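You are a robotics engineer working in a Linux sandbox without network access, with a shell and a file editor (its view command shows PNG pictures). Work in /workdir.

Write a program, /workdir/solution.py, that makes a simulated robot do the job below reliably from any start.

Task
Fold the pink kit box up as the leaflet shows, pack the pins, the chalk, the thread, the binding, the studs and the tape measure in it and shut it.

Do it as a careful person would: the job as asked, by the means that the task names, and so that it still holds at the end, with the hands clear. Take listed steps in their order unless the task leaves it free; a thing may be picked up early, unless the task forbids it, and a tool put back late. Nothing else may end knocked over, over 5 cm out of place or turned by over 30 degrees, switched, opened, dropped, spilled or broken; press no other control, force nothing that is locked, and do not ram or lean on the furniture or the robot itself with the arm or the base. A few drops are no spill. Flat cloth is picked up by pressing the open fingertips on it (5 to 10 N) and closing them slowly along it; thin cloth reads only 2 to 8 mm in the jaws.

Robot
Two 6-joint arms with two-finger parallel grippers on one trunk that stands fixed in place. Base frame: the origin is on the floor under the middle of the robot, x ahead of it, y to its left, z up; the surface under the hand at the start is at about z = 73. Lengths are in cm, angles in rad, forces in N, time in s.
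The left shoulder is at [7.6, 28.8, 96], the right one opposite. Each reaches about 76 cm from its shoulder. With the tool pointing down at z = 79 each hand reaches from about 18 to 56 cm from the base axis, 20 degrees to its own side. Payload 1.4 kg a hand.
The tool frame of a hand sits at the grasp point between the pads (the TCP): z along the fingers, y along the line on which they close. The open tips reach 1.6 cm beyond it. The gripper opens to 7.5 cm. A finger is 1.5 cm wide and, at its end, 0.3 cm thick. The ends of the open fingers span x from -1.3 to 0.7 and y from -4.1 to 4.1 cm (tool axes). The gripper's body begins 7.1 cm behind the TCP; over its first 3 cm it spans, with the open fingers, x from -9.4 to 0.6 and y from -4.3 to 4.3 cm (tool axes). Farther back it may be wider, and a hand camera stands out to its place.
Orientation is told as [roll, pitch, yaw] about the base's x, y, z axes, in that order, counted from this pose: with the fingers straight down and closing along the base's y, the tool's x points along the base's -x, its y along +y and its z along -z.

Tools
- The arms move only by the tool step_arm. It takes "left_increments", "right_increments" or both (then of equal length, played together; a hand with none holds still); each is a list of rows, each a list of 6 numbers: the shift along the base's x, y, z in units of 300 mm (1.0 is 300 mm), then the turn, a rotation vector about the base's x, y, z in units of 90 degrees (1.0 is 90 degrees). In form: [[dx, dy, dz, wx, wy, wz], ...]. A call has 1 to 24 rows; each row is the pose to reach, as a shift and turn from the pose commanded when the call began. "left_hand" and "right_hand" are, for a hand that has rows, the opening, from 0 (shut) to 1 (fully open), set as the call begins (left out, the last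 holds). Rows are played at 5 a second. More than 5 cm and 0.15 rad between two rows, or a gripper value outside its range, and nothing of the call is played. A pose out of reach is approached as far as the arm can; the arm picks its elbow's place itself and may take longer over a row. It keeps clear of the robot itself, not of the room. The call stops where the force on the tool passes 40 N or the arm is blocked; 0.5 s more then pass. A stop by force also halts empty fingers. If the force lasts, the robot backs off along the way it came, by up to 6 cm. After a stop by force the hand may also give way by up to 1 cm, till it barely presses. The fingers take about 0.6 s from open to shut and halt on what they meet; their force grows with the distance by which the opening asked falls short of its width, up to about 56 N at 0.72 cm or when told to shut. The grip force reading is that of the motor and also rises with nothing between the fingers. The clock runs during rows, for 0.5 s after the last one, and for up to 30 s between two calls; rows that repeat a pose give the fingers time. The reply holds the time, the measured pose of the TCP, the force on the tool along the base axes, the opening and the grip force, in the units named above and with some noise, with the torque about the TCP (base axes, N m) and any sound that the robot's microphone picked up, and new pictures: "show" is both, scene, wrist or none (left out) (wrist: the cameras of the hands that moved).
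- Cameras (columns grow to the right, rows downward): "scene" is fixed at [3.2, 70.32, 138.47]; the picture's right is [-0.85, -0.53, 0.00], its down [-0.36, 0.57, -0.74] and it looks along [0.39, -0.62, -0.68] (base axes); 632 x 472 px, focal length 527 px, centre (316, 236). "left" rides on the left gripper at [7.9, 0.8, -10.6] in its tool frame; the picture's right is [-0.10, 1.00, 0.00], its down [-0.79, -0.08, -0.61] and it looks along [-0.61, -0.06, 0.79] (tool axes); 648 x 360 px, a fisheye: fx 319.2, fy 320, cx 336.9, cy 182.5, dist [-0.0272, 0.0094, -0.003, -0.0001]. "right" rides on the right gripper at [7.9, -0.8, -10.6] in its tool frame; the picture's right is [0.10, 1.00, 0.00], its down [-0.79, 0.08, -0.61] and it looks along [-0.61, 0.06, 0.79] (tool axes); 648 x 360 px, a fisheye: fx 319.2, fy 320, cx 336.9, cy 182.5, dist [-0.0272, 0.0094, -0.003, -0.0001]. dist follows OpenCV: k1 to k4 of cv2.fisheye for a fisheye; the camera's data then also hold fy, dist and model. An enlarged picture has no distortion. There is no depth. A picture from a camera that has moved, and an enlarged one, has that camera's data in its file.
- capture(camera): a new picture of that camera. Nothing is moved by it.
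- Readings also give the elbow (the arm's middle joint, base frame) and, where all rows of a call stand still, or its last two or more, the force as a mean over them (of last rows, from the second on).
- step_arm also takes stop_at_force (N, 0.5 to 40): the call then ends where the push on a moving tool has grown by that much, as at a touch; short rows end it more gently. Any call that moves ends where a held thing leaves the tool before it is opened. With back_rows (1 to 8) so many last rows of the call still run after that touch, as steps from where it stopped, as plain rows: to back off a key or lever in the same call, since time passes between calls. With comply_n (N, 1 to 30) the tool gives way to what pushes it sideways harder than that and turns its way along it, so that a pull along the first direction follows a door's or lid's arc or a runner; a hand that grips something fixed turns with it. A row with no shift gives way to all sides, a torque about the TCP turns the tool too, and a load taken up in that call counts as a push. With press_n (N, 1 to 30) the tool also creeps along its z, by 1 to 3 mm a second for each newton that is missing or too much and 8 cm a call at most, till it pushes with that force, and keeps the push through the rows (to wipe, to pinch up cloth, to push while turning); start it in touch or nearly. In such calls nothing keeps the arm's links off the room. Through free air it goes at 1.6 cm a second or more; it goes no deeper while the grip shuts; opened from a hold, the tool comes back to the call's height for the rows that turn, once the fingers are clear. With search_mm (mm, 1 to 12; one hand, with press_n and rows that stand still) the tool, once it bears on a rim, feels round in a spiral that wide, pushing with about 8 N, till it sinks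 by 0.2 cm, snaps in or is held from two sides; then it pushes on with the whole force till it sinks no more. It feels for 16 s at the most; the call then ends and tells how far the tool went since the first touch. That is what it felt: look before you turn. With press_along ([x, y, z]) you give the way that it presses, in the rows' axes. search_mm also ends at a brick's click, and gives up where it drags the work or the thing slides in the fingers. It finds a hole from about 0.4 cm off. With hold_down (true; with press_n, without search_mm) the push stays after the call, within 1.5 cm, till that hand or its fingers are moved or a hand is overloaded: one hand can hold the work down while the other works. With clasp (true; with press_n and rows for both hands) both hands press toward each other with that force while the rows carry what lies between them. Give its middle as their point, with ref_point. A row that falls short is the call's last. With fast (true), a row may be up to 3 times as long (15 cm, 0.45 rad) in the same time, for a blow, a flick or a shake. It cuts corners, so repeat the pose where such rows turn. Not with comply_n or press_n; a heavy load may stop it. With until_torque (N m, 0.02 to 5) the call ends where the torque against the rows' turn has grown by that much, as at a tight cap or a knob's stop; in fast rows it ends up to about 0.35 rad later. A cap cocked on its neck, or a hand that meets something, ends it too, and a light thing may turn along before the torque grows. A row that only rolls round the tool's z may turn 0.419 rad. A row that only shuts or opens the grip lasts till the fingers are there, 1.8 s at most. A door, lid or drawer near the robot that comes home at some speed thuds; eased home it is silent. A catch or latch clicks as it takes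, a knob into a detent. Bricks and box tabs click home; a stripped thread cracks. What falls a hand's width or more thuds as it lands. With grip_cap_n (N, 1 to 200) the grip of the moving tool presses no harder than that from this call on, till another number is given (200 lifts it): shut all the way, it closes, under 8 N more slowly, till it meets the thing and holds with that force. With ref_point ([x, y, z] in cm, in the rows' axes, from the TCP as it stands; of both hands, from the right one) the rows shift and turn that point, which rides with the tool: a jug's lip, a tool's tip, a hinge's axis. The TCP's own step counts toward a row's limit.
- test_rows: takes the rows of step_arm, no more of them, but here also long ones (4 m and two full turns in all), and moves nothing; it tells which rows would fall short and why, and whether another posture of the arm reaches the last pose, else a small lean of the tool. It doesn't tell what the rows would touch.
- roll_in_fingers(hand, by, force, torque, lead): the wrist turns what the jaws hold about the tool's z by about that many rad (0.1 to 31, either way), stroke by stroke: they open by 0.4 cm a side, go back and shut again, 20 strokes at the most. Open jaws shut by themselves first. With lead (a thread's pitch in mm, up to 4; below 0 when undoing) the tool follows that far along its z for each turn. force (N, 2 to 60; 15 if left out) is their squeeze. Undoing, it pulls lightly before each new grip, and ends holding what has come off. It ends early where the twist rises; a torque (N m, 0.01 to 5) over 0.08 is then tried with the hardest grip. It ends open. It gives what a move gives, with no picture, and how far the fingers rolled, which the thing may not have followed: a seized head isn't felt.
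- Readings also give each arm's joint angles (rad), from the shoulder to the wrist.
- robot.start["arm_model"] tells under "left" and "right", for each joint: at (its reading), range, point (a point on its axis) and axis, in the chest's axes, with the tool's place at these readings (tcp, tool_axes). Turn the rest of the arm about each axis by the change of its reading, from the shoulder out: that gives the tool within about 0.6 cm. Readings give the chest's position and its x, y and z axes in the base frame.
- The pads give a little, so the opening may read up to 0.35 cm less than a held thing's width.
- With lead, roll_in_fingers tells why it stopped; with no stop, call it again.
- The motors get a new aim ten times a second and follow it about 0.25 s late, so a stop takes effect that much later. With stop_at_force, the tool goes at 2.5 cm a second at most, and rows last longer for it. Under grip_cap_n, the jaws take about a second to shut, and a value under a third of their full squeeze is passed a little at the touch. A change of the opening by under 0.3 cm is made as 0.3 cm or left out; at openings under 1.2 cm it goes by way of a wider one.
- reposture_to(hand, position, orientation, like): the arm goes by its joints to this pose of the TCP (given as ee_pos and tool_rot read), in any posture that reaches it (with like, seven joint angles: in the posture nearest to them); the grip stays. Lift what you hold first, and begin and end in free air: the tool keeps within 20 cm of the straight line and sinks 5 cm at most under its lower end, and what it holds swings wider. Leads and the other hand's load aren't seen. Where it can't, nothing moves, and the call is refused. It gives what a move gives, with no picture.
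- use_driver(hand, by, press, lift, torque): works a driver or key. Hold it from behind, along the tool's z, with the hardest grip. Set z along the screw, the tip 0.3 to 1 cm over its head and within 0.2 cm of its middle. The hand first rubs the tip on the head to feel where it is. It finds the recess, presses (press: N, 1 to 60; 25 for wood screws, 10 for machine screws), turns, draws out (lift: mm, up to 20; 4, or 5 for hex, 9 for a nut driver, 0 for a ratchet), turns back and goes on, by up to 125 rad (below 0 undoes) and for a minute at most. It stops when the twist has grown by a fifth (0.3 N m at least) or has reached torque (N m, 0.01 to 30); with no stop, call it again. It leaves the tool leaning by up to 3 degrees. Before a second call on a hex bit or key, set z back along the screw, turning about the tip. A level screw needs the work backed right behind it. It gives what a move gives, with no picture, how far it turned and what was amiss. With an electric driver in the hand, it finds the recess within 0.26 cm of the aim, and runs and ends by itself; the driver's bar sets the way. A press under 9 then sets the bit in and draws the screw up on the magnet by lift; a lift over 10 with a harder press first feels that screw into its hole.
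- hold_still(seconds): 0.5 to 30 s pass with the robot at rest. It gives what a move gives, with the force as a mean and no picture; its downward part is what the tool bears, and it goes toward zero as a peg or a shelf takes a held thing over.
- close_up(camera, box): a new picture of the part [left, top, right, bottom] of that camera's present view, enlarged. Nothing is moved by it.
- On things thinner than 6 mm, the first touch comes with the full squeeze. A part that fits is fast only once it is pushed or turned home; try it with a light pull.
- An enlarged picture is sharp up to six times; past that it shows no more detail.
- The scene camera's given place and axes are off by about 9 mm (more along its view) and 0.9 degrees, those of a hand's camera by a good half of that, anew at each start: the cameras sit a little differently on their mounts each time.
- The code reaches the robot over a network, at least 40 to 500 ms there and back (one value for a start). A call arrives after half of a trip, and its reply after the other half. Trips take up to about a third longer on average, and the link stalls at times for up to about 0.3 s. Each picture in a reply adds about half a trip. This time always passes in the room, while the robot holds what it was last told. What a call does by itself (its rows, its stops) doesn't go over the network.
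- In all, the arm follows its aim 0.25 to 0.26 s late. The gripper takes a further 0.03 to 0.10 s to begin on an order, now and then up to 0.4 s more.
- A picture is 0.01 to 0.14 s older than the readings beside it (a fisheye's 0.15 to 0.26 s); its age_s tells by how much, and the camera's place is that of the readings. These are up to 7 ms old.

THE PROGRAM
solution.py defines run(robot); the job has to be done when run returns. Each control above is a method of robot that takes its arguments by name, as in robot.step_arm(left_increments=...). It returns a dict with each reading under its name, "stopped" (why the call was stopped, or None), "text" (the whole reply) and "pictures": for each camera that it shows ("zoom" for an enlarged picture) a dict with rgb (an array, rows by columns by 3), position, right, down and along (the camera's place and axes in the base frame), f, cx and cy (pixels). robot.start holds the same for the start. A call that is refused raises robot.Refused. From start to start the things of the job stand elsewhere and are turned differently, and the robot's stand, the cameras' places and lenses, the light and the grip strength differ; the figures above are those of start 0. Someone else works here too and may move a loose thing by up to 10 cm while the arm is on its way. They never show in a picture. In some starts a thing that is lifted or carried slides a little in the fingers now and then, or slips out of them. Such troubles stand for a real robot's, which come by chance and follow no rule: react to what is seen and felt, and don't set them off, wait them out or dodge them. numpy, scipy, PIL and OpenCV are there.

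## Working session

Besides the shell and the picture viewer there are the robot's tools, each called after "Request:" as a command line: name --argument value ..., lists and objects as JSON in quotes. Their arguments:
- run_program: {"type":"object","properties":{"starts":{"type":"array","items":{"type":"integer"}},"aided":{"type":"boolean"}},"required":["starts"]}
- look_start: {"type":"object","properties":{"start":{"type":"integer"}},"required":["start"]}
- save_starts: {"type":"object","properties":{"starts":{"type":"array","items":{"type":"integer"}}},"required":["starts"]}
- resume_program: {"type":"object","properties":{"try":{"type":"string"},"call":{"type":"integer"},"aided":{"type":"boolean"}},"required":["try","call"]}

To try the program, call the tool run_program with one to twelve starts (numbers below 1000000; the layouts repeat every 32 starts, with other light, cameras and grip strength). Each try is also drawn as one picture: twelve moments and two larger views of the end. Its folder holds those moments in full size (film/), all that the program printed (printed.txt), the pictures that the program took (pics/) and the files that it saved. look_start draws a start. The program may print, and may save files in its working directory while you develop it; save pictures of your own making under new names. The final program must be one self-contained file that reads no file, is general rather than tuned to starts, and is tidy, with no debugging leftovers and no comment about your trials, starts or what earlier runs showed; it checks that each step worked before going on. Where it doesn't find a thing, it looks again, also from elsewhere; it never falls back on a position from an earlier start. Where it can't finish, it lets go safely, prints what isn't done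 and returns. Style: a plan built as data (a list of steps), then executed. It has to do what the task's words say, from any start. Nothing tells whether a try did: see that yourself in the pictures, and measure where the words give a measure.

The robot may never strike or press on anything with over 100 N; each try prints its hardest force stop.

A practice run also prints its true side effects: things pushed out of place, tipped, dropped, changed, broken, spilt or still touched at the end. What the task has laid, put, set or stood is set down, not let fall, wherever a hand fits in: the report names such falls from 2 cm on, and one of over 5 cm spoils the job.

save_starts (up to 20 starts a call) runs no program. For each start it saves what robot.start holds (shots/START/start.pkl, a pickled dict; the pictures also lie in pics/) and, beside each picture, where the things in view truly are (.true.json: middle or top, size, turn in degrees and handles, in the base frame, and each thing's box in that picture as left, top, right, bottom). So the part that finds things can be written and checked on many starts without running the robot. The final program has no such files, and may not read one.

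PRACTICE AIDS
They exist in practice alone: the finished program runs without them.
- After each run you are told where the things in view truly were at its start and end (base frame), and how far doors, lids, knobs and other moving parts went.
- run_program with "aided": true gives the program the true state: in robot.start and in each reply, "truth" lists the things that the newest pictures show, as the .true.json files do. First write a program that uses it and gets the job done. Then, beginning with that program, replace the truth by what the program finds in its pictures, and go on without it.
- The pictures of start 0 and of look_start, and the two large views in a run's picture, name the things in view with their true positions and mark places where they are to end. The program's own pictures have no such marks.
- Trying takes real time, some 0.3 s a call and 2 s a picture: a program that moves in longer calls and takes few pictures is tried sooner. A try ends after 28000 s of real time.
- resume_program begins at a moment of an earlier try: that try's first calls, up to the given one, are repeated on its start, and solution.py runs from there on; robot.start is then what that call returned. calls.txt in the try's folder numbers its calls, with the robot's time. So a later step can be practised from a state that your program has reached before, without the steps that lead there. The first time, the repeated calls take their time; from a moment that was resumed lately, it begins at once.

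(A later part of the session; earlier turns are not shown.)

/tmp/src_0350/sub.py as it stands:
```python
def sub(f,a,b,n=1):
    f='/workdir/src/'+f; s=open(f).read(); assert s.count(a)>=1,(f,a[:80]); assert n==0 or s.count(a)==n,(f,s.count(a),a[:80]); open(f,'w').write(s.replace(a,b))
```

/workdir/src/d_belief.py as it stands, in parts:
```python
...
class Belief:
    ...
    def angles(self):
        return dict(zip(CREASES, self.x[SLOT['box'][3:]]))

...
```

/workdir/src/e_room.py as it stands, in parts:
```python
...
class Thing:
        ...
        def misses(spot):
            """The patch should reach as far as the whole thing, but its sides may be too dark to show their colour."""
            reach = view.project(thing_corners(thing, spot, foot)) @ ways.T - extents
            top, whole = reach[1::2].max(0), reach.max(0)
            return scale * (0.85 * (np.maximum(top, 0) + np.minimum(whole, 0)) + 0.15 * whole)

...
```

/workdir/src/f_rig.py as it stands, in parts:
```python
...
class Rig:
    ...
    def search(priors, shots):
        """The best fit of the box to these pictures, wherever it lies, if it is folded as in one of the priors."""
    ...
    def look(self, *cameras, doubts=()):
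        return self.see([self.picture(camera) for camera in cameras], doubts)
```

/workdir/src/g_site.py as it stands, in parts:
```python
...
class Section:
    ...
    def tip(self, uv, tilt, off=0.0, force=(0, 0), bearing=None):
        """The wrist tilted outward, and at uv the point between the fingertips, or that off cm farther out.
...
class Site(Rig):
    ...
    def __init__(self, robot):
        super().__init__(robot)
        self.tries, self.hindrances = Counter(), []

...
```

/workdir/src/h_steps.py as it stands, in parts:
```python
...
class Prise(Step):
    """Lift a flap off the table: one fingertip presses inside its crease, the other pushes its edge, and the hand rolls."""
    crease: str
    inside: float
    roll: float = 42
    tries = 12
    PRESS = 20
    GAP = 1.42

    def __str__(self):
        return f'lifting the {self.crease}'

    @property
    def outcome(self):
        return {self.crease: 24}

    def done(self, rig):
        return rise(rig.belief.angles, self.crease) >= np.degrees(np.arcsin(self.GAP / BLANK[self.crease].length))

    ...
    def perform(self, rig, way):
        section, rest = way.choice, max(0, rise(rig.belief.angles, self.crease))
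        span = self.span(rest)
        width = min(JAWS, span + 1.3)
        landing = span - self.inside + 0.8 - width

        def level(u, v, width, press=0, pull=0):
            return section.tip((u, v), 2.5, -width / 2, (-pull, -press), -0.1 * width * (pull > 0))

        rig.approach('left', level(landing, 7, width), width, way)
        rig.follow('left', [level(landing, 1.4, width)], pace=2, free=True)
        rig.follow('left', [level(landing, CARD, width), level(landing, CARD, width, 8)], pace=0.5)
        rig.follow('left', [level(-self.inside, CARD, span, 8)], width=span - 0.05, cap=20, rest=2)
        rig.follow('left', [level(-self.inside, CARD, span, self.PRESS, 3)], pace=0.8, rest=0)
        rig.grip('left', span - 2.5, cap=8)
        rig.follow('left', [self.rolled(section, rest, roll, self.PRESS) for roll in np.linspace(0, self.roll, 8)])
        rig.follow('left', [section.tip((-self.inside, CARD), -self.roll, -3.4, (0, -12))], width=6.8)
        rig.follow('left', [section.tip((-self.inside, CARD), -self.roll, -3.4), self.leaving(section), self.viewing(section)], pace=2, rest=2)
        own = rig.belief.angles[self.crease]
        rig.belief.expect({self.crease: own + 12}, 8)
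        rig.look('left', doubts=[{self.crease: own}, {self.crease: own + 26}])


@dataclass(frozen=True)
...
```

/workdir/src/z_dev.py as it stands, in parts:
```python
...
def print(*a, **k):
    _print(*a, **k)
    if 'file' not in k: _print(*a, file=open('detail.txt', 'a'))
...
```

```bash
cd /workdir && cat src/z_dev.py; cat src/dev.sh; cat pc pz
```

```text
# ================================================================ development overlay
import pickle, time, base64, zlib
np.set_printoptions(precision=1, suppress=True, linewidth=200)
TRUTH, SEEN, LOG = {}, {}, []
DEV = dict(verbose=1, resume=None, stop=None, zoom=())
_call, _see, _mended = Rig.call, Rig.see, Fit.mended
def short(n): return ''.join(w[0] for w in n.split())
def dev_call(self, name, **kw):
    r = _call(self, name, **kw)
    for t in r.get('truth', []):
        n = t['name'].replace('pink kit box ', '').replace('lid wing', 'wing'); TRUTH[n] = t; SEEN[n] = self.reply['time']
    if 'click' in r['text'] or 'thud' in r['text']: note(self, [l for l in r['text'].split('\n') if 'click' in l or 'thud' in l])
    if name == 'step_arm' and (r['stopped'] or 'short' in r['text']): note(self, 'STOP', r['stopped'], [l[:150] for l in r['text'].split('\n') if 'short' in l])
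    return r
def note(rig, *a): print(f"{rig.reply['time']:.0f}", *a, file=open('detail.txt', 'a'))
def dev_mended(self, shots, worked):
    f = _mended(self, shots, worked); DEV['fit'] = f"{f.share:.2f}" + ('' if f is self else ' MENDED') + ''.join(f' !{short(n)}{a:.0f}/{s:.0f}' for n, a, s in zip(PANELS, f.agree, f.shown) if s > 10 and a < .5 * s); return f
Fit.mended = dev_mended
def status(rig):
    t = TRUTH.get('pink kit box'); s = rig.belief.spot; o = f'({s[0]:.0f},{s[1]:.0f},{wrap(s[2]):.0f})'
    if t:
        e = s - [*t['centre'][:2], t['yaw']]; e[2] = wrap(e[2]); o += f' e{e}' + (f" tilt{t['tilt']}" if t['tilt'] else '')
    for n, a in rig.belief.angles.items():
        v = TRUTH.get(n, {}).get('now', np.nan); fresh = SEEN.get(n, -9) > rig.reply['time'] - 3
        if fresh and abs(a - v) > 6 or abs(a - rig.told.get(n, 0)) > 3.5 or (fresh and abs(v - rig.told.get(n + '!', 0)) > 3.5):
            o += f" {short(n)}={a:.0f}/{v:.0f}{'' if fresh else '?'}"; rig.told[n] = a
            if fresh: rig.told[n + '!'] = v
    return o
def dev_see(self, shots, doubts=()):
    b = self.belief.copy()
    try: return _see(self, shots, doubts)
    finally:
        note(self, 'see', ''.join(s.view.camera[0] for s in shots), DEV.get('fit'), status(self))
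        LOG.append((self.reply['time'], b, [(replace(s.view, rgb=cv2.imencode('.png', s.view.rgb)[1]), s.tool, np.packbits(s.hidden)) for s in shots], doubts, self.belief.copy(), dict(TRUTH), dict(SEEN)))
        pickle.dump([(t, (b.x, b.P), [(v.__dict__, tl, h) for v, tl, h in s], d, (a.x, a.P), T, S) for t, b, s, d, a, T, S in LOG[-1:]][0], open('looks.pkl', 'ab')); LOG.clear()
Rig.call, Rig.see, Rig.told = dev_call, dev_see, {}
def true_local(rig, h):
    t = TRUTH['pink kit box']; return (np.linalg.inv(lying(np.array([*t['centre'][:2], t['yaw']]))) @ rig.tool(h) @ [0, 0, TIP, 1])[:3]
def peek(rig, tag, *hands, cams=('scene', 'left', 'right')):
    for c in cams: rig.call('capture', camera=c)
    t = TRUTH.get('pink kit box', {})
    note(rig, ' *', tag, np.round((np.linalg.inv(rig.frame) @ [*t['centre'], 1])[:2], 1), t.get('yaw'), t.get('tilt') or '', ' '.join(f"{short(n)}={v['now']:.0f}" for n, v in TRUTH.items() if 'now' in v and SEEN[n] > rig.reply['time'] - 1.5 and any(k in n for k in DEV.get('only', ('',)))),
         *[f"{h[0]}: F{(rig.frame[:3, :3].T @ rig.reply[h + '_wrist_force']).round().astype(int)} w{rig.width(h)} loc{true_local(rig, h)} off{(np.linalg.inv(rig.frame)[:3, :3] @ (read_pose(rig.reply, h) - rig.arms[h].aim.pose)[:3, 3])}" for h in hands])
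def zoom(rig, name, size=34):
    p = View.of('scene', rig.call('capture', camera='scene')['pictures']['scene']); P = rig.frame[:3, 3] + 4 * UP
    u, v = p.project(P); w = min(315, p.focal[0] * size / 2 / norm(P - p.origin)); h = min(235, w * .75); u, v = np.clip(u, w, 632 - w), np.clip(v, h, 472 - h)
    cv2.imwrite(f"z{rig.reply['time']:05.0f}_{name}.png", rig.call('close_up', camera='scene', box=[int(u - w), int(v - h), int(u + w), int(v + h)])['pictures']['zoom']['rgb'][..., ::-1])
def save(rig, at, plan):
    rig.wait(.5)
    d = dict(at=at, first=plan[0].crease.split()[0], belief=(rig.belief.x, rig.belief.P), room=rig.room.__dict__, things=rig.things, packed=rig.packed, truth=TRUTH, time=rig.reply['time'],
             arms={h: {**a.__dict__, 'aim': a.aim.__dict__} for h, a in rig.arms.items()})
    pickle.dump(d, open(f"state_{at:02d}_{rig.reply['time']:06.1f}.pkl", 'wb'))
class Stop(BaseException): pass
_prepare, _slide, _execute, _survey, _plan = Site.prepare, Site.slide, execute, Bench.survey, best_plan
def dev_prepare(self, steps):
    at = self.plan.index(steps[0])
    if DEV['stop'] is not None and at >= DEV['stop']: save(self, at, self.plan); raise Stop
    save(self, at, self.plan); t = self.reply['time']; way = _prepare(self, steps); c = way.choice
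    if self.reply['time'] > t: save(self, at, self.plan)
    c = c[0] if isinstance(c, tuple) and isinstance(c[0], Section) else c; c = getattr(c, 'section', c); c = (np.round(c.origin, 1).tolist(), c.facing, c.pitch) if isinstance(c, Section) else c if len(str(c)) < 50 else ''
    note(self, '==', at, steps[0], c, f'{self.rate(way, self.frame[None])[0]:.1f}'); return way
def dev_slide(self, handle, path):
    note(self, 'slide', handle.choice and (handle.choice[0], handle.choice[1].section.pitch), path[0], path[-1]); _slide(self, handle, path)
def dev_execute(rig, plan):
    rig.plan = plan
    for s in plan[:DEV.get('at', DEV['resume']['at']) if DEV['resume'] else 0]: rig.worked |= Counter(s.outcome)
    return _execute(rig, plan, DEV.get('at', DEV['resume']['at']) if DEV['resume'] else 0)
Site.prepare, Site.slide, execute = dev_prepare, dev_slide, dev_execute
def dev_survey(rig):
    d = DEV['resume']
    if not d: _survey(rig); note(rig, 'things', {n: (round(float(norm(s[:2] - TRUTH[n]['centre'][:2])), 1) if n in TRUTH else s) for n, (s, f) in rig.things.items()}); return
    rig.belief = Belief(*d['belief']); rig.room = Room.__new__(Room); rig.room.__dict__.update(d['room']); rig.things, rig.packed = d['things'], d['packed'] or {}; TRUTH.update(d['truth']); SEEN.update(dict.fromkeys(TRUTH, -9))
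    for h, a in d['arms'].items(): rig.arms[h].__dict__.update(a, aim=Aim(**a['aim']))
    rig.told.update(rig.belief.angles); rig.told.update({n + '!': a for n, a in rig.belief.angles.items()})
def best_plan(rig):
    d = DEV['resume']; return make_plan(d['first'], OTHER[d['first']]) if d else _plan(rig)
Bench.survey = dev_survey
_run, _print = run, print
def print(*a, **k):
    _print(*a, **k)
    if 'file' not in k: _print(*a, file=open('detail.txt', 'a'))
def run(robot):
    try: _run(robot)
    except Stop: print('stopped')
    print('cpu', round(time.process_time()))
_move, _wait = Rig.move, Rig.wait
def traced(rig): return getattr(rig, 'tracing', False)
def dev_move(self, hand, aims, **kw):
    try:
        _move(self, hand, aims, **kw); off = (read_pose(self.reply, hand) - self.arms[hand].aim.pose)[:3, 3]
        if kw.get('free'): print(hand[0], round(self.reply['time']), *off.round(2), *np.degrees(self.arms[hand].trim).round(2), *joints(hand, self.arms[hand].aim.pose).round(2), file=open('free.txt', 'a'))
    finally:
        if traced(self):
            import inspect; f = [x for x in inspect.stack()[1:] if x.function not in ('follow', 'grip', 'move')][0]
            if f.function not in ('fly',):
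                peek(self, f"{f.function[:4]}:{f.lineno}", *DEV.get('hands', [hand]), cams=DEV.get('cams', ('scene', hand)))
                if DEV.get('zooms') and hand in DEV.get('zoomhand', HANDS): zoom(self, f'{f.lineno}', DEV['zooms'])
def dev_wait(self, s):
    _wait(self, s)
    if traced(self) and s > 1: peek(self, f'wait{s}', 'left', cams=DEV.get('cams', ('scene', 'left')))
Rig.move, Rig.wait = dev_move, dev_wait
_prep2 = Site.prepare
def dev_prepare2(self, steps):
    self.tracing = False
    if DEV.get('once') and self.__dict__.setdefault('begun', []).count(steps[0]) >= DEV['once']: save(self, self.plan.index(steps[0]), self.plan); raise Stop
    way = _prep2(self, steps); self.__dict__.setdefault('begun', []).append(steps[0]); self.tracing = self.plan.index(steps[0]) in DEV.get('trace', ()); return way
Site.prepare = dev_prepare2
_spot = Bench.spot_thing
def dev_spot(self, name, views, miss, *a):
    ok = _spot(self, name, views, miss, *a)
    if hasattr(self, 'plan'):
        t = TRUTH.get(name); s = self.things.get(name, [0 * UP])[0]; fits = [round(f[0], 2) for v in views for f in find_thing(v, THINGS[name], self.foot_at)]
        note(self, ' thing', name, ok, np.array(fits).round(2).tolist(), t and np.r_[s[:2] - t['centre'][:2], wrap(2 * (s[2] - t['yaw'])) / 2 * (not THINGS[name].round)], t and t['tilt'] or '', self.packed.get(name, ''))
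    return ok
Bench.spot_thing = dev_spot
_fly = Rig.fly
def dev_fly(self, hand, goal, width=None, floor=0):
    try: _fly(self, hand, goal, width, floor)
    except Trouble as t:
        if 'no free way' in str(t):
            pickle.dump(dict(belief=(self.belief.x, self.belief.P), room=self.room and self.room.__dict__, packed=self.packed, things=self.things, reply={k: v for k, v in self.reply.items() if k != 'pictures'}, hand=hand, goal=goal, floor=floor), open(f"noway_{self.reply['time']:06.1f}.pkl", 'wb'))
        raise
Rig.fly = dev_fly
_call3 = Rig.call
def dev_call3(self, name, **kw):
    r = _call3(self, name, **kw)
    if DEV.get('calls') and name != 'capture':
        rows = {k[0]: len(v) for k, v in kw.items() if 'increments' in k}
        note(self, '  call', name[:4], rows, *[f"| {h[0]} z{self.reply[h + '_ee_pos'][2]:.1f} F{np.round(self.reply[h + '_wrist_force']).astype(int)} cmd-{twist_to(read_pose(self.reply, h), self.arms[h].command) * [1, 1, 1, 57, 57, 57] if h[0] not in rows else ''}" for h in HANDS])
    return r
Rig.call = dev_call3
_straddle = Handling.straddle
def dev_straddle(self, rig, hold):
    p = _straddle(self, rig, hold); note(rig, ' rise', round((p.pose - self.pick(rig, hold).pose)[2, 3], 2), 'room', round(self.finger_room(rig, hold), 1), (rig.tool(hold.hand) - p.pose)[:3, 3].round(2).tolist()); return p
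Handling.straddle = dev_straddle
_feel = Rig.feel_card
def dev_feel(self, complaint):
    print(round(self.reply['time']), self.width('left'), complaint, file=open('widths.txt', 'a')); _feel(self, complaint)
Rig.feel_card = dev_feel
#!/bin/bash
# dev.sh "python lines" [RUN STATEPREFIX] : build with the overlay; with RUN, resume from a saved state (prints the call number)
cd /workdir/src; echo "$1" > /tmp/cfg.py
if [ -n "$2" ]; then python3 - "$2" "$3" >> /tmp/cfg.py <<'PY'
import sys,glob,pickle,base64,zlib,re,numpy as np
d=glob.glob('/workdir/runs/'+sys.argv[1].replace('_','_start')+('' if '_' in sys.argv[1] else '*'))[0]; f=sorted(glob.glob(d+'/state_'+sys.argv[2]+'*'))[0]; s=pickle.load(open(f,'rb'))
s['room']={k:v.astype('f4') for k,v in s['room'].items()}
L=[l.split() for l in open(d+'/calls.txt') if 'hold_still' in l]; l=min(L,key=lambda l:abs(float(l[1])-s['time']))
print(d.split('/')[-1],f.split('/')[-1],'call',l,file=sys.stderr)
print("DEV['resume']=pickle.loads(zlib.decompress(base64.b64decode(%r)))"%base64.b64encode(zlib.compress(pickle.dumps(s))))
PY
fi
./build.sh z_dev.py /tmp/cfg.py
#!/usr/bin/env python3
# pc RUN from to : picture numbers with their call numbers and times (whole runs only)
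import sys,glob
d=glob.glob('/workdir/runs/'+sys.argv[1].replace('_','_start'))[0]
T=[l.split()[:2] for l in open(d+'/calls.txt') if 'capture' in l or 'close_up' in l]; F=[f.split('/')[-1][:-4] for f in sorted(glob.glob(d+'/pics/*.png'),key=lambda f:int(f.split('/')[-1].split('_')[0])) if '/000_' not in f]
print(' | '.join(f'{f} c{c} {t}' for (c,t),f in zip(T[-len(F):],F) if int(sys.argv[2])<=int(f.split('_')[0])<=int(sys.argv[3])))
#!/usr/bin/env python3
# pz FILE... : tile any pictures into /tmp/a.png (2 or 3 a row)
import sys,cv2,os,numpy as np
if os.path.exists('/tmp/a.png'): os.remove('/tmp/a.png')
ims=[]; n=int(os.environ.get('N',2)); W=int(os.environ.get('S',640))
for f in sys.argv[1:]:
    i=cv2.imread(f); H=W*3//4; s=min(W/i.shape[1],H/len(i)); i=cv2.resize(i,None,fx=s,fy=s,interpolation=cv2.INTER_AREA)[:H,:W]; i=cv2.copyMakeBorder(i,0,H-len(i),0,W-i.shape[1],0); cv2.putText(i,f.split('/')[-1][:-4],(5,20),0,.6,(0,255,0),2); ims.append(i)
ims+=[0*ims[0]]*(-len(ims)%n); cv2.imwrite('/tmp/a.png',np.vstack([np.hstack(ims[i:i+n]) for i in range(0,len(ims),n)]))
```

```bash
cd /workdir && src/dev.sh "DEV.update(stop=3, trace=[2], once=1, zooms=16, only=('left side',))" 129_324 02_0360; grep -n "def follow" -A48 src/f_rig.py | head -120
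```

```text
2842 ../solution.py
189:    def follow(self, hand, aims, **options):
190-        """As move, with aims in the box's frame."""
191-        self.move(hand, [aim.within(self.frame) for aim in aims], **options)
192-
193-    def grip(self, hand, width, cap=None, rest=2):
194-        self.move(hand, [], width=width, cap=cap, rest=rest)
195-
196-    def feel_card(self, complaint):
197-        """Make sure that the left hand's shut jaws have one sheet of card between them."""
198-        if not 0.05 < self.width('left') < 0.7:
199-            raise Trouble(complaint)
200-
201-    def room_gap(self, middles, radii):
202-        return self.room.gap(middles, radii, max((thing.size[2] for name, thing in THINGS.items() if name not in self.packed), default=0))
203-
204-    def clearances(self, hand, T):
205-        """For poses of a tool: its gaps to the trunk, the other arm, the table, the box and the surroundings."""
206-        at = arm_balls(hand, T)
207-        gaps = [trunk_gap(hand, T) - 0.5, arms_gap(hand, T, self.tool(OTHER[hand])) - 1.5, (at[..., 2] - ARM_RADII).min(-1) - TABLE]
208-        if self.room:
209-            gaps += [(card_gap(self.belief.frames(), at) - ARM_RADII).min(-1), self.room_gap(balls(hand, T), BALLS[:, 3])]
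210-        return np.array(gaps)
211-
212-    def flight(self, hand, goal, floor):
213-        """The room to spare and the aims for a way through free air, by higher postures where the direct one is too tight."""
214-        offsets = self.belief.x[SLOT[hand][:6]]
215-        start, end = within_limits(joints(hand, self.tool(hand)) - offsets) + offsets, joints(hand, goal)
216-
217-        def raised(q, reach, height):
218-            ahead = np.array([np.cos(q[0]), -SIGN[hand] * np.sin(q[0]), 0])
219-            place = SHOULDER[hand] * (1, 1, 0) + reach * ahead + height * UP
220-            return np.r_[joints(hand, pose(place, axes_of(-UP, -ahead)))[:5], q[5]]
221-
222-        def lifted(height, back=0):
223-            return [joints(hand, Aim(T).backed(back).shifted(height * UP).pose) for T in (self.tool(hand), goal)]
224-
225-        highs = (30, 86), (30, 93), (24, 93), (24, 102), (30, 106)
226-        detours = [[], lifted(4), lifted(9), lifted(2, 8)] + [[raised((start + end) / 2, *high)] for high in highs]
227-        detours += [[first, raised(first, *high), raised(last, *high), last] for first, last in (lifted(3), lifted(2, 8)) for high in highs]
228-        best = None
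229-        for detour in detours:
230-            stops = [start, *detour, end]
231-            q = np.concatenate([np.linspace(a, b, int(abs(b - a).max() / 0.07) + 2)[1:] for a, b in zip(stops, stops[1:])])
232-            path = chain(hand, np.r_[[start], q])[0]
233-            gaps = self.clearances(hand, path)
234-            gaps[2] -= floor
235-            ends = gaps[:, [0, -1], None] - 0.3
236-            away = norm(path[:, :3, 3] - path[[0, -1], None, :3, 3])
237-            wanted = np.maximum(np.minimum(ends.min(1), 2), np.minimum((ends + 0.3 * away).min(1), 0.5))129_start324 state_02_0360.5.pkl call ['131', '360.5', 's', 'hold_still']
```

Request:
resume_program --try "129_start324" --call 131 --aided true

```text
start 324: the program ran to its end; ended at 411 s after 45 calls; force stops 0; side effects: none; picture: runs/130_start324/film.png
truly, at the start (base frame, cm): pink kit box middle [30.0, 17.3, 73.1], turned -55.0 degrees; pins middle [43.3, -11.4, 74.8], turned 114.0 degrees; pink kit box inside top [30.1, 17.4, 73.3], turned -55.0 degrees; chalk middle [48.6, 0.7, 74.7], turned 104.0 degrees; thread middle [60.3, -5.3, 74.8], turned 118.0 degrees; binding middle [57.0, 3.8, 74.8], turned 107.0 degrees; studs middle [40.1, -2.3, 74.8], turned 110.0 degrees; tape measure middle [51.7, -8.1, 74.8], turned 110.0 degrees; pink kit box back wall middle [38.7, 23.3, 73.1], turned to -0.0 degrees (shut 90.0, open 0.0); pink kit box left side middle [22.6, 28.1, 73.1], turned to 0.0 degrees (shut 90.0, open 0.0); pink kit box left back ear middle [31.2, 34.0, 73.1], turned to 0.0 degrees (shut 90.0, open 0.0); pink kit box right side middle [37.4, 6.5, 73.1], turned to 0.0 degrees (shut 90.0, open 0.0); pink kit box front wall middle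 [21.2, 11.3, 73.1], turned to -0.0 degrees (shut 90.0, open 0.0); pink kit box right back ear middle [46.0, 12.5, 73.1], turned to 0.0 degrees (shut 90.0, open 0.0); pink kit box lid middle [47.0, 29.0, 73.1], turned to 0.0 degrees (shut 90.0, open 0.0); pink kit box wall top middle [19.0, 9.7, 73.1], turned to -0.0 degrees (shut 90.0, open 0.0)
truly, at the end (base frame, cm): pink kit box middle [31.1, 31.8, 73.1], turned 99.0 degrees; pins middle [43.3, -11.4, 74.8], turned 114.0 degrees; pink kit box inside top [30.9, 31.8, 73.3], turned 99.0 degrees; chalk middle [48.6, 0.7, 74.7], turned 104.0 degrees; thread middle [60.3, -5.3, 74.8], turned 118.0 degrees; binding middle [57.0, 3.8, 74.8], turned 107.0 degrees; studs middle [40.1, -2.3, 74.8], turned 110.0 degrees; tape measure middle [51.7, -8.1, 74.8], turned 110.0 degrees; pink kit box left side middle [33.0, 18.9, 73.2], turned to 0.1 degrees (shut 90.0, open 0.0); pink kit box left back ear middle [22.6, 17.4, 73.2], turned to 0.2 degrees (shut 90.0, open 0.0); pink kit box left front ear middle [43.6, 20.5, 73.2], turned to 0.2 degrees (shut 90.0, open 0.0); pink kit box back wall middle [20.6, 30.3, 73.2], turned to 0.1 degrees (shut 90.0, open 0.0); pink kit box front wall middle [41.5, 33.4, 73.2], turned to 0.1 degrees (shut 90.0, open 0.0); pink kit box wall top middle [44.2, 33.8, 73.2], turned to -0.0 degrees (shut 90.0, open 0.0); pink kit box inner wall middle [46.9, 34.2, 73.2], turned to -0.0 degrees (shut 90.0, open 0.0); pink kit box right side middle [29.5, 42.5, 75.6], turned to 85.9 degrees (shut 90.0, open 0.0)
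truly, parts that move: pink kit box back wall turns from 90 (shut) to 0 (open) degrees: -0 at the start, -0.3 to 0.1 on the way, 0.1 at the end; pink kit box left side turns from 90 (shut) to 0 (open) degrees: 0 at the start, 0 to 0.3 on the way, 0.1 at the end; pink kit box left back ear turns from 90 (shut) to 0 (open) degrees: 0 at the start, 0 to 0.2 on the way, 0.2 at the end; pink kit box right side turns from 90 (shut) to 0 (open) degrees: 0 at the start, 0 to 144.1 on the way, 85.9 at the end; pink kit box front wall turns from 90 (shut) to 0 (open) degrees: -0 at the start, -0 to 0.3 on the way, 0.1 at the end; pink kit box right back ear turns from 90 (shut) to 0 (open) degrees: 0 at the start, -18.7 to 0.2 on the way, -7.6 at the end; pink kit box lid turns from 90 (shut) to 0 (open) degrees: 0 at the start, -0.1 to 0 on the way, -0.1 at the end; pink kit box wall top turns from 90 (shut) to 0 (open) degrees: -0 at the start, -0 to -0 on the way, -0 at the end
stopped
cpu 6
```

```bash
cd /workdir; cat runs/130_start324/detail.txt; ls runs/130_start324/ runs/130_start324/pics | head -60; grep -n "    def move" -A62 src/f_rig.py
```

```text
364 == 2 lifting the left side ([-10.6, 0.0], -1, 0) 2.0
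368 see l 0.80 !fw4/13 (32,33,99) e[0.9 0.5 0.2]
370  * perf:1741 [-0.4  0.9] 99.0  ls=0 l: F[ 0 -1  1] w7.33 loc[-12.2  -1.    1.2] off[-0. -0.  0.]
374  * perf:1742 [-0.4  0.9] 99.0  ls=0 l: F[ 1 -2 10] w7.31 loc[-12.2  -1.    0.1] off[-0. -0. -0.]
378  * perf:1743 [-0.6  0.9] 99.0  ls=0 l: F[2 3 9] w6.19 loc[-12.   -1.    0.1] off[-0.1 -0.1 -0.1]
382  * perf:1744 [-0.6  0.9] 99.0  ls=0 l: F[-3  0 19] w5.98 loc[-11.8  -1.1   0.1] off[ 0.1 -0.1 -0.1]
391  * perf:1745 [-0.5  0.9] 99.0  ls=0 l: F[-3  0 19] w5.9 loc[-11.9  -1.1   0.1] off[ 0.  -0.1 -0.1]
396  * perf:1746 [-0.6  0.9] 99.0  ls=0 l: F[-1  1 18] w3.69 loc[-10.1  -1.1   1.4] off[ 0.8 -0.1 -0.7]
399  * perf:1747 [-0.6  0.9] 99.0  ls=0 l: F[ 2  0 12] w6.71 loc[-11.4  -1.    2.6] off[-0.  -0.1  0. ]
404  * perf:1748 [-0.6  0.9] 99.0  ls=0 l: F[ 1 -3 -1] w6.79 loc[-10.1  -1.    6.1] off[-0.1 -0.1  0.1]
404 see l 0.84 !fw6/14 (32,32,99) e[0.8 0.6 0. ]
stopped
cpu 6
runs/130_start324/:
calls.txt
detail.txt
film
film.png
free.txt
looks.pkl
pics
printed.txt
solution.py
state_02_0363.7.pkl
state_02_0410.4.pkl
z00370_1741.png
z00374_1742.png
z00378_1743.png
z00382_1744.png
z00391_1745.png
z00396_1746.png
z00399_1747.png
z00404_1748.png

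runs/130_start324/pics:
168_left.json
168_left.png
170_scene.json
170_scene.png
171_left.json
171_left.png
172_scene.json
172_scene.png
173_zoom.json
173_zoom.png
175_scene.json
175_scene.png
176_left.json
176_left.png
177_scene.json
177_scene.png
178_zoom.json
178_zoom.png
180_scene.json
180_scene.png
181_left.json
181_left.png
182_scene.json
182_scene.png
183_zoom.json
183_zoom.png
185_scene.json
185_scene.png
186_left.json
186_left.png
187_scene.json
187_scene.png
188_zoom.json
188_zoom.png
190_scene.json
190_scene.png
191_left.json
191_left.png
148:    def move(self, hand, aims, pace=3.6, width=None, cap=None, rest=1, free=False):
149-        """Take a tool through aims in the base frame, at so many cm a row. A free move touches nothing, and is corrected."""
150-        arm = self.arms[hand]
151-        aims = [replace(aim, pose=self.belief.read_tool(hand, aim.pose)) for aim in aims] or [arm.aim]
152-        options = {} if width is None else {hand + '_hand': float(np.clip(width / JAWS, 0, 1))}
153-        options.update({} if cap is None else {'grip_cap_n': cap})
154-        self.pursue(arm, aims, pace, rest, options)
155-        for again in (True, True, False) if free else ():
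156-            reached = read_pose(self.reply, hand)
157-            arm.learn(reached)
158-            if not again or norm((reached - arm.aim.pose)[:3, 3]) < 0.6:
159-                break
160-            self.pursue(arm, [arm.aim], pace, 2, {})
161-
162-    def pursue(self, arm, aims, pace, rest, options):
163-        for _ in range(4):
164-            aims = aims and self.play(arm, *arm.rows(aims, pace, rest), options)
165-
166-    def play(self, arm, path, commands, options):
167-        """Send the rows. Card that shifts in the jaws may stop a call; then return the aims that are left."""
168-        for first in range(0, len(path), 24):
169-            before = self.reply
170-            reply = self.call('step_arm', **{arm.hand + '_increments': as_rows(arm.command, commands[first:first + 24])}, **options)
171-            if not reply['stopped'] and 'short' not in reply['text']:
172-                arm.aim, arm.command = path[first:first + 24][-1], commands[first:first + 24][-1]
173-                continue
174-            if not reply['stopped']:
175-                arm.fell_short(reply['text'], path[first:], commands[first:])
176-                raise Hindered('the arm fell short')
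177-            other = self.arms[OTHER[arm.hand]]
178-            holding = other.aim
179-            arm.restart(reply)
180-            other.restart(before)
181-            if holding.force.any():
182-                with suppress(Halted):
183-                    self.pursue(other, [holding], 1, 1, {})
184-            if 'held thing' not in reply['stopped']:
185-                raise Halted(reply['stopped'])
186-            return path[first + int(re.search(r'row (\d+)', reply['stopped']).group(1)) - 1:]
187-        return []
188-
189-    def follow(self, hand, aims, **options):
190-        """As move, with aims in the box's frame."""
191-        self.move(hand, [aim.within(self.frame) for aim in aims], **options)
192-
193-    def grip(self, hand, width, cap=None, rest=2):
194-        self.move(hand, [], width=width, cap=cap, rest=rest)
195-
196-    def feel_card(self, complaint):
197-        """Make sure that the left hand's shut jaws have one sheet of card between them."""
198-        if not 0.05 < self.width('left') < 0.7:
199-            raise Trouble(complaint)
200-
201-    def room_gap(self, middles, radii):
202-        return self.room.gap(middles, radii, max((thing.size[2] for name, thing in THINGS.items() if name not in self.packed), default=0))
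203-
204-    def clearances(self, hand, T):
205-        """For poses of a tool: its gaps to the trunk, the other arm, the table, the box and the surroundings."""
206-        at = arm_balls(hand, T)
207-        gaps = [trunk_gap(hand, T) - 0.5, arms_gap(hand, T, self.tool(OTHER[hand])) - 1.5, (at[..., 2] - ARM_RADII).min(-1) - TABLE]
208-        if self.room:
209-            gaps += [(card_gap(self.belief.frames(), at) - ARM_RADII).min(-1), self.room_gap(balls(hand, T), BALLS[:, 3])]
210-        return np.array(gaps)
```

```bash
cd /workdir && cd runs/130_start324 && ls pics/*left.png && cd ../.. && N=3 S=560 ./pz runs/130_start324/z00374_1742.png runs/130_start324/z00391_1745.png runs/130_start324/z00396_1746.png runs/130_start324/pics/176_left.png runs/130_start324/pics/191_left.png runs/130_start324/pics/196_left.png; sed -n 1741,1748p solution.py
```

```text
pics/168_left.png
pics/171_left.png
pics/176_left.png
pics/181_left.png
pics/186_left.png
pics/191_left.png
pics/196_left.png
pics/201_left.png
pics/206_left.png
pics/209_left.png
        rig.follow('left', [level(landing, 1.4, width)], pace=2, free=True)
        rig.follow('left', [level(landing, CARD, width), level(landing, CARD, width, 8)], pace=0.5)
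        rig.follow('left', [level(-self.inside, CARD, span, 8)], width=span - 0.05, cap=20, rest=2)
        rig.follow('left', [level(-self.inside, CARD, span, self.PRESS, 3)], pace=0.8, rest=0)
        rig.grip('left', span - 2.5, cap=8)
        rig.follow('left', [self.rolled(section, rest, roll, self.PRESS) for roll in np.linspace(0, self.roll, 8)])
        rig.follow('left', [section.tip((-self.inside, CARD), -self.roll, -3.4, (0, -12))], width=6.8)
        rig.follow('left', [section.tip((-self.inside, CARD), -self.roll, -3.4), self.leaving(section), self.viewing(section)], pace=2, rest=2)
```

View /tmp/a.png

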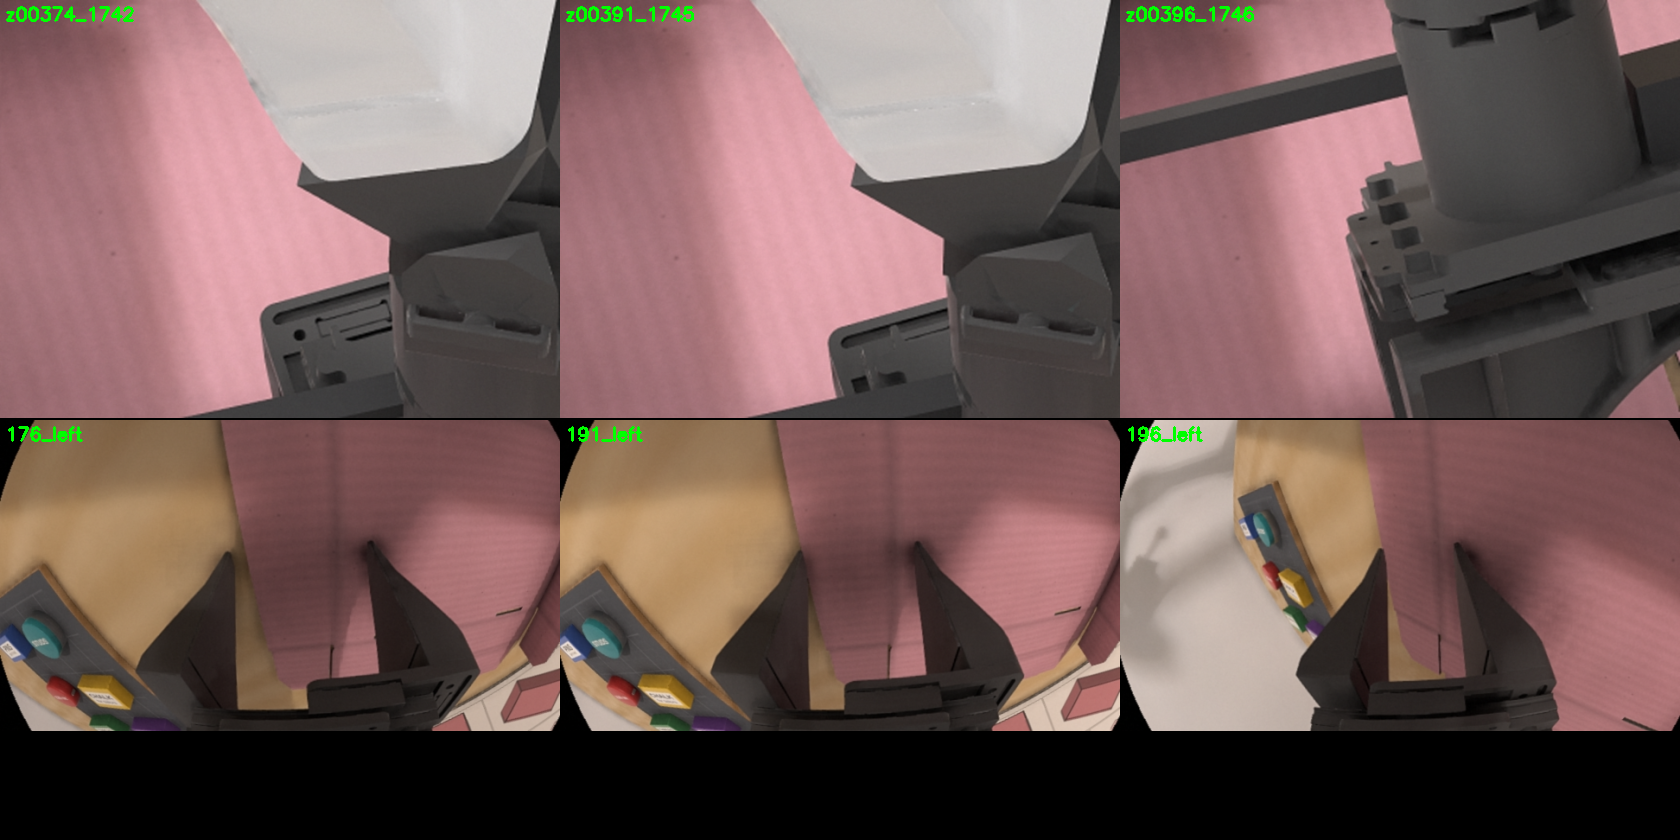

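```bash
cd /workdir/src && python3 - <<'E'
from sub import sub
sub('h_steps.py', """            return section.tip((u, v), 2.5, -width / 2, (-pull, -press), -0.1 * width * (pull > 0))""",
"""            return section.tip((u, v), lean, -width / 2, (-pull, -press), -0.1 * width * (pull > 0))""")
sub('h_steps.py', """        landing = span - self.inside + 0.8 - width
""", """        landing = span - self.inside + 0.8 - width
        lean = self.LEANS[rig.misses[self] % len(self.LEANS)]
""")
sub('h_steps.py', """    GAP = 1.42
""", """    GAP = 1.42
    # The hand's tilt that brings the outer fingertip down beside the edge; after a try that lifts nothing, the next one is used.
    LEANS = 4.5, 6, 1
""")
sub('h_steps.py', """        rig.look('left', doubts=[{self.crease: own}, {self.crease: own + 26}])
""", """        rig.look('left', doubts=[{self.crease: own}, {self.crease: own + 26}])
        rig.misses[self] += rig.belief.angles[self.crease] < own + 3
""")
sub('g_site.py', "self.tries, self.hindrances = Counter(), []", "self.tries, self.misses, self.hindrances = Counter(), Counter(), []")
E
cd .. && src/dev.sh "DEV.update(stop=3, trace=[2], once=3, cams=('left',), only=('left side',))" 129_324 02_0360
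```

```text
2846 ../solution.py129_start324 state_02_0360.5.pkl call ['131', '360.5', 's', 'hold_still']
```

Request:
resume_program --try "129_start324" --call 131 --aided true

```text
start 324: the program ran to its end; ended at 573 s after 95 calls; force stops 2, the hardest at 40 N; side effects: none; picture: runs/131_start324/film.png
truly, at the start (base frame, cm): pink kit box middle [30.0, 17.3, 73.1], turned -55.0 degrees; pins middle [43.3, -11.4, 74.8], turned 114.0 degrees; pink kit box inside top [30.1, 17.4, 73.3], turned -55.0 degrees; chalk middle [48.6, 0.7, 74.7], turned 104.0 degrees; thread middle [60.3, -5.3, 74.8], turned 118.0 degrees; binding middle [57.0, 3.8, 74.8], turned 107.0 degrees; studs middle [40.1, -2.3, 74.8], turned 110.0 degrees; tape measure middle [51.7, -8.1, 74.8], turned 110.0 degrees; pink kit box back wall middle [38.7, 23.3, 73.1], turned to -0.0 degrees (shut 90.0, open 0.0); pink kit box left side middle [22.6, 28.1, 73.1], turned to 0.0 degrees (shut 90.0, open 0.0); pink kit box left back ear middle [31.2, 34.0, 73.1], turned to 0.0 degrees (shut 90.0, open 0.0); pink kit box right side middle [37.4, 6.5, 73.1], turned to 0.0 degrees (shut 90.0, open 0.0); pink kit box front wall middle [21.2, 11.3, 73.1], turned to -0.0 degrees (shut 90.0, open 0.0); pink kit box right back ear middle [46.0, 12.5, 73.1], turned to 0.0 degrees (shut 90.0, open 0.0); pink kit box lid middle [47.0, 29.0, 73.1], turned to 0.0 degrees (shut 90.0, open 0.0); pink kit box wall top middle [19.0, 9.7, 73.1], turned to -0.0 degrees (shut 90.0, open 0.0)
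truly, at the end (base frame, cm): pink kit box middle [30.9, 32.7, 73.1], turned 100.0 degrees; pins middle [43.3, -11.4, 74.8], turned 114.0 degrees; pink kit box inside top [30.7, 32.7, 73.3], turned 100.0 degrees; chalk middle [48.6, 0.7, 74.7], turned 104.0 degrees; thread middle [60.3, -5.3, 74.8], turned 118.0 degrees; binding middle [57.0, 3.8, 74.8], turned 107.0 degrees; studs middle [40.1, -2.3, 74.8], turned 110.0 degrees; tape measure middle [51.7, -8.1, 74.8], turned 110.0 degrees; pink kit box left side middle [33.0, 20.2, 74.5], turned to 32.9 degrees (shut 90.0, open 0.0); pink kit box left back ear middle [22.6, 18.4, 74.5], turned to 0.2 degrees (shut 90.0, open 0.0); pink kit box left front ear middle [43.6, 22.0, 74.5], turned to 0.2 degrees (shut 90.0, open 0.0); pink kit box front wall middle [41.3, 34.4, 73.2], turned to 0.3 degrees (shut 90.0, open 0.0); pink kit box back wall middle [20.4, 30.9, 73.1], turned to 0.0 degrees (shut 90.0, open 0.0); pink kit box wall top middle [44.0, 34.9, 73.2], turned to -0.0 degrees (shut 90.0, open 0.0); pink kit box inner wall middle [46.7, 35.4, 73.2], turned to -0.0 degrees (shut 90.0, open 0.0); pink kit box right side middle [29.1, 43.4, 75.6], turned to 85.3 degrees (shut 90.0, open 0.0)
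truly, parts that move: pink kit box back wall turns from 90 (shut) to 0 (open) degrees: -0 at the start, -0 to 0.1 on the way, 0 at the end; pink kit box left side turns from 90 (shut) to 0 (open) degrees: 0 at the start, 0 to 68.1 on the way, 32.9 at the end; pink kit box left back ear turns from 90 (shut) to 0 (open) degrees: 0 at the start, 0 to 0.2 on the way, 0.2 at the end; pink kit box right side turns from 90 (shut) to 0 (open) degrees: 0 at the start, 0 to 86.1 on the way, 85.3 at the end; pink kit box front wall turns from 90 (shut) to 0 (open) degrees: -0 at the start, -0 to 0.4 on the way, 0.3 at the end; pink kit box right back ear turns from 90 (shut) to 0 (open) degrees: 0 at the start, -7.6 to 0 on the way, -7.6 at the end; pink kit box lid turns from 90 (shut) to 0 (open) degrees: 0 at the start, 0 to 0 on the way, -0 at the end; pink kit box wall top turns from 90 (shut) to 0 (open) degrees: -0 at the start, -0 to -0 on the way, -0 at the end
While lifting the left side: stopped in row 8 (left hand): the force on the tool passed its limit at 40 N (the readings are from after the stop); the commanded pose is now the measured one
While lifting the left side: stopped in row 9 (left hand): the force on the tool passed its limit at 40 N (the readings are from after the stop); the commanded pose is now the measured one
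stopped
cpu 14
```

```bash
cd /workdir; cat runs/131_start324/detail.txt
```

```text
364 == 2 lifting the left side ([-10.6, 0.0], -1, 0) 2.0
368 see l 0.84 !fw4/13 (32,33,99) e[0.8 0.5 0.2]
370  * perf:1744 [-0.4  0.9] 99.0  ls=0 l: F[ 0 -1  0] w7.33 loc[-12.2  -0.9   1.2] off[0.  0.  0.1]
373  * perf:1745 [-0.4  0.9] 99.0  ls=0 l: F[ 2  0 11] w7.31 loc[-12.2  -0.9   0.3] off[0.  0.  0.2]
375  * perf:1746 [-0.4  0.9] 99.0  ls=0 l: F[ 0 -2  9] w5.93 loc[-12.5  -1.1   0.1] off[-0.5 -0.1  0.1]
377  * perf:1747 [-0.4  0.9] 99.0  ls=0 l: F[-1  1 19] w5.95 loc[-12.4  -1.2   0.1] off[-0.3 -0.2  0. ]
384  * perf:1748 [-0.6  0.9] 99.0  ls=0 l: F[-2  0 19] w5.15 loc[-12.3  -1.2   0.1] off[-0.4 -0.2 -0. ]
387 STOP stopped in row 8 (left hand): the force on the tool passed its limit at 40 N (the readings are from after the stop); the commanded pose is now the measured one []
387  * perf:1749 [-0.4  0.9] 99.0  ls=9 l: F[ 0 -1 -1] w4.63 loc[-12.3  -0.8   1.5] off[0. 0. 0.]
While lifting the left side: stopped in row 8 (left hand): the force on the tool passed its limit at 40 N (the readings are from after the stop); the commanded pose is now the measured one
389  * retr:2600 [-0.3  0.9] 99.0  ls=9 l: F[1 1 2] w5.62 loc[-12.5  -1.1   1.7] off[-0.2 -0.3  0.2]
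392  * retr:2602 [-0.3  0.9] 99.0  ls=9 l: F[-1  0 -2] w5.62 loc[-10.4  -1.1   8.9] off[ 0.1 -0.2 -0.2]
447 see llrrs 0.87 !fw2/13 !bw8/20 !rw12/31 (32,33,100) e[0.9 0.6 0.6] ls=2/9 rbe=-10/-8?
452 == 2 lifting the left side ([-10.6, 0.0], -1, 0) 2.0
455 see l 0.92 (32,33,99) e[0.8 0.5 0.5] ls=2/9
458  * perf:1744 [-0.4  0.9] 99.0  ls=9 l: F[ 0 -1  1] w7.49 loc[-12.1  -1.    1.2] off[0.1 0.  0.1]
461  * perf:1745 [-0.4  0.9] 99.0  ls=9 l: F[ 1  1 11] w7.49 loc[-12.1  -0.8   0.3] off[0.1 0.2 0.3]
463  * perf:1746 [-0.4  0.9] 99.0  ls=9 l: F[-1 -2  7] w6.21 loc[-12.3  -1.1   0.2] off[-0.2 -0.1  0.1]
465  * perf:1747 [-0.4  0.9] 99.0  ls=9 l: F[ 0  1 19] w5.9 loc[-12.3  -1.2   0.1] off[-0.2 -0.2 -0. ]
472  * perf:1748 [-0.6  0.9] 99.0  ls=9 l: F[-2 -1 18] w5.25 loc[-12.1  -1.2   0.1] off[-0.3 -0.2 -0. ]
475 STOP stopped in row 9 (left hand): the force on the tool passed its limit at 40 N (the readings are from after the stop); the commanded pose is now the measured one []
475  * perf:1749 [-0.2  1. ] 99.0  ls=18 l: F[0 0 0] w4.26 loc[-12.3  -1.1   1.8] off[0. 0. 0.]
While lifting the left side: stopped in row 9 (left hand): the force on the tool passed its limit at 40 N (the readings are from after the stop); the commanded pose is now the measured one
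477  * retr:2600 [-0.2  1. ] 99.0  ls=18 l: F[1 1 2] w5.25 loc[-12.3  -1.2   1.9] off[-0.1 -0.1  0.1]
480  * retr:2602 [-0.2  1. ] 99.0  ls=18 l: F[ 0  0 -1] w5.25 loc[-10.   -1.5   9.1] off[ 0.1 -0.4 -0. ]
535 see llrrs 0.83 !fw4/13 !bw7/18 !rw14/30 (32,33,100) e[0.9 0.7 0.8] ls=6/18
540 == 2 lifting the left side ([-10.6, 0.0], -1, 0) 2.0
543 see l 0.95 (32,33,100) e[0.9 0.6 0.6] ls=7/18
545  * perf:1744 [-0.5  1. ] 99.0  ls=18 l: F[-1 -1  2] w7.46 loc[-12.   -1.2   1. ] off[ 0.1 -0.1 -0.1]
548  * perf:1745 [-0.5  1. ] 99.0  ls=18 l: F[ 2  0 11] w7.44 loc[-12.1  -1.1   0.3] off[ 0.  -0.   0.3]
550  * perf:1746 [-0.5  1. ] 99.0  ls=18 l: F[ 1 -1 10] w6.16 loc[-12.4  -1.3   0.2] off[-0.4 -0.2  0.1]
552  * perf:1747 [-0.5  1. ] 99.0  ls=18 l: F[-1  2 19] w5.85 loc[-12.3  -1.3   0.1] off[-0.3 -0.2  0. ]
559  * perf:1748 [-0.9  1. ] 99.0  ls=18 l: F[-4 -1 20] w5.02 loc[-12.   -1.3   0.1] off[-0.4 -0.2 -0. ]
563  * perf:1749 [-0.4  1. ] 99.0  ls=68 l: F[-7  4 19] w3.85 loc[-11.4  -1.4   1.8] off[-0.2 -0.3 -0.3]
565  * perf:1750 [-0.1  0.9] 100.0  ls=33 l: F[ 0  0 10] w6.76 loc[-12.5  -1.1   2.7] off[-0.6 -0.3  0. ]
568  * perf:1751 [-0.1  0.9] 100.0  ls=33 l: F[ 1  0 -1] w6.84 loc[-10.5  -1.    6. ] off[ 0.  -0.2  0. ]
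568 see l 0.99 (32,33,100) e[ 0.9  0.4 -0.1] ls=31/33
stopped
cpu 14
```

```bash
cd /workdir/src && sed -i 's/    LEANS = 4.5, 6, 1/    LEANS = 3.4, 4.2, 1.6/' h_steps.py && cd .. && src/dev.sh "DEV.update(stop=3, trace=[2], once=3, cams=('left',), only=('left side',))" 129_324 02_0360
python3 - <<'E'
import glob,re,collections
C=collections.Counter(); N=collections.Counter()
for f in sorted(glob.glob('/workdir/runs/1[12][0-9]_start*/detail.txt')):
    r=f.split('/')[-2]
    if int(r[:3]) not in (110,117,121,122,129): continue
    L=[l for l in open(f) if '== ' in l and 'lifting' in l]
    c=collections.Counter(re.search(r'== (\d+) (lifting the [a-z ]+)',l).group(2).strip() for l in L)
    for k,v in c.items(): C[v]+=1
    big={k:v for k,v in c.items() if v>2}
    if big: print(r,big)
print(sorted(C.items()))
E
```

```text
2846 ../solution.py
110_start117 {'lifting the inner wall': 3}
110_start118 {'lifting the right side': 3, 'lifting the left wing': 3}
110_start119 {'lifting the right side': 4, 'lifting the left wing': 4}
110_start120 {'lifting the inner wall': 3}
110_start122 {'lifting the inner wall': 3}
110_start123 {'lifting the left side': 4, 'lifting the right side': 4}
110_start124 {'lifting the right side': 3, 'lifting the inner wall': 3}
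110_start127 {'lifting the left side': 3, 'lifting the left wing': 3}
110_start128 {'lifting the right side': 3, 'lifting the left side': 4, 'lifting the inner wall': 3, 'lifting the right wing': 7, 'lifting the left wing': 5, 'lifting the lid flap': 3}
117_start141 {'lifting the right side': 3, 'lifting the right wing': 3, 'lifting the lid flap': 4}
117_start142 {'lifting the left wing': 4}
117_start145 {'lifting the right side': 3, 'lifting the inner wall': 3}
117_start146 {'lifting the left side': 5, 'lifting the right side': 3, 'lifting the lid flap': 7}
117_start147 {'lifting the left side': 3, 'lifting the inner wall': 4, 'lifting the left wing': 6, 'lifting the right wing': 3}
117_start148 {'lifting the left side': 3, 'lifting the right side': 3}
117_start150 {'lifting the left side': 3, 'lifting the inner wall': 3}
117_start151 {'lifting the left side': 5, 'lifting the inner wall': 3, 'lifting the left wing': 4}
117_start152 {'lifting the inner wall': 3}
121_start153 {'lifting the left side': 3}
121_start161 {'lifting the right side': 3, 'lifting the left wing': 5}
121_start163 {'lifting the left side': 4}
121_start164 {'lifting the right side': 3, 'lifting the left side': 5, 'lifting the inner wall': 3}
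121_start166 {'lifting the left side': 3}
121_start167 {'lifting the inner wall': 3}
121_start169 {'lifting the left side': 3, 'lifting the inner wall': 3, 'lifting the right wing': 3}
121_start170 {'lifting the right side': 3}
121_start194 {'lifting the left side': 3, 'lifting the right side': 3, 'lifting the left wing': 6}
121_start196 {'lifting the right side': 3, 'lifting the inner wall': 3}
122_start163 {'lifting the right side': 3, 'lifting the inner wall': 3}
122_start164 {'lifting the right side': 4, 'lifting the left side': 3, 'lifting the inner wall': 3, 'lifting the right wing': 4, 'lifting the left wing': 4}
122_start172 {'lifting the left side': 3, 'lifting the inner wall': 3, 'lifting the left wing': 3}
122_start175 {'lifting the right side': 3, 'lifting the right wing': 3, 'lifting the lid flap': 3}
122_start176 {'lifting the inner wall': 3}
122_start177 {'lifting the right side': 3, 'lifting the left side': 3, 'lifting the right wing': 4, 'lifting the left wing': 3}
122_start179 {'lifting the right side': 3, 'lifting the inner wall': 3}
122_start228 {'lifting the left side': 3}
129_start196 {'lifting the right side': 3, 'lifting the left side': 3, 'lifting the inner wall': 3}
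129_start213 {'lifting the inner wall': 3}
129_start290 {'lifting the right side': 3, 'lifting the inner wall': 3}
129_start292 {'lifting the right side': 3, 'lifting the left side': 3, 'lifting the inner wall': 3}
129_start324 {'lifting the right side': 4, 'lifting the left side': 12}
129_start356 {'lifting the inner wall': 3}
129_start420 {'lifting the right side': 3, 'lifting the left side': 3, 'lifting the inner wall': 4}
129_start452 {'lifting the right side': 3, 'lifting the left side': 3, 'lifting the inner wall': 3}
129_start484 {'lifting the right side': 4, 'lifting the inner wall': 3}
[(1, 39), (2, 176), (3, 72), (4, 17), (5, 5), (6, 2), (7, 2), (12, 1)]129_start324 state_02_0360.5.pkl call ['131', '360.5', 's', 'hold_still']
```

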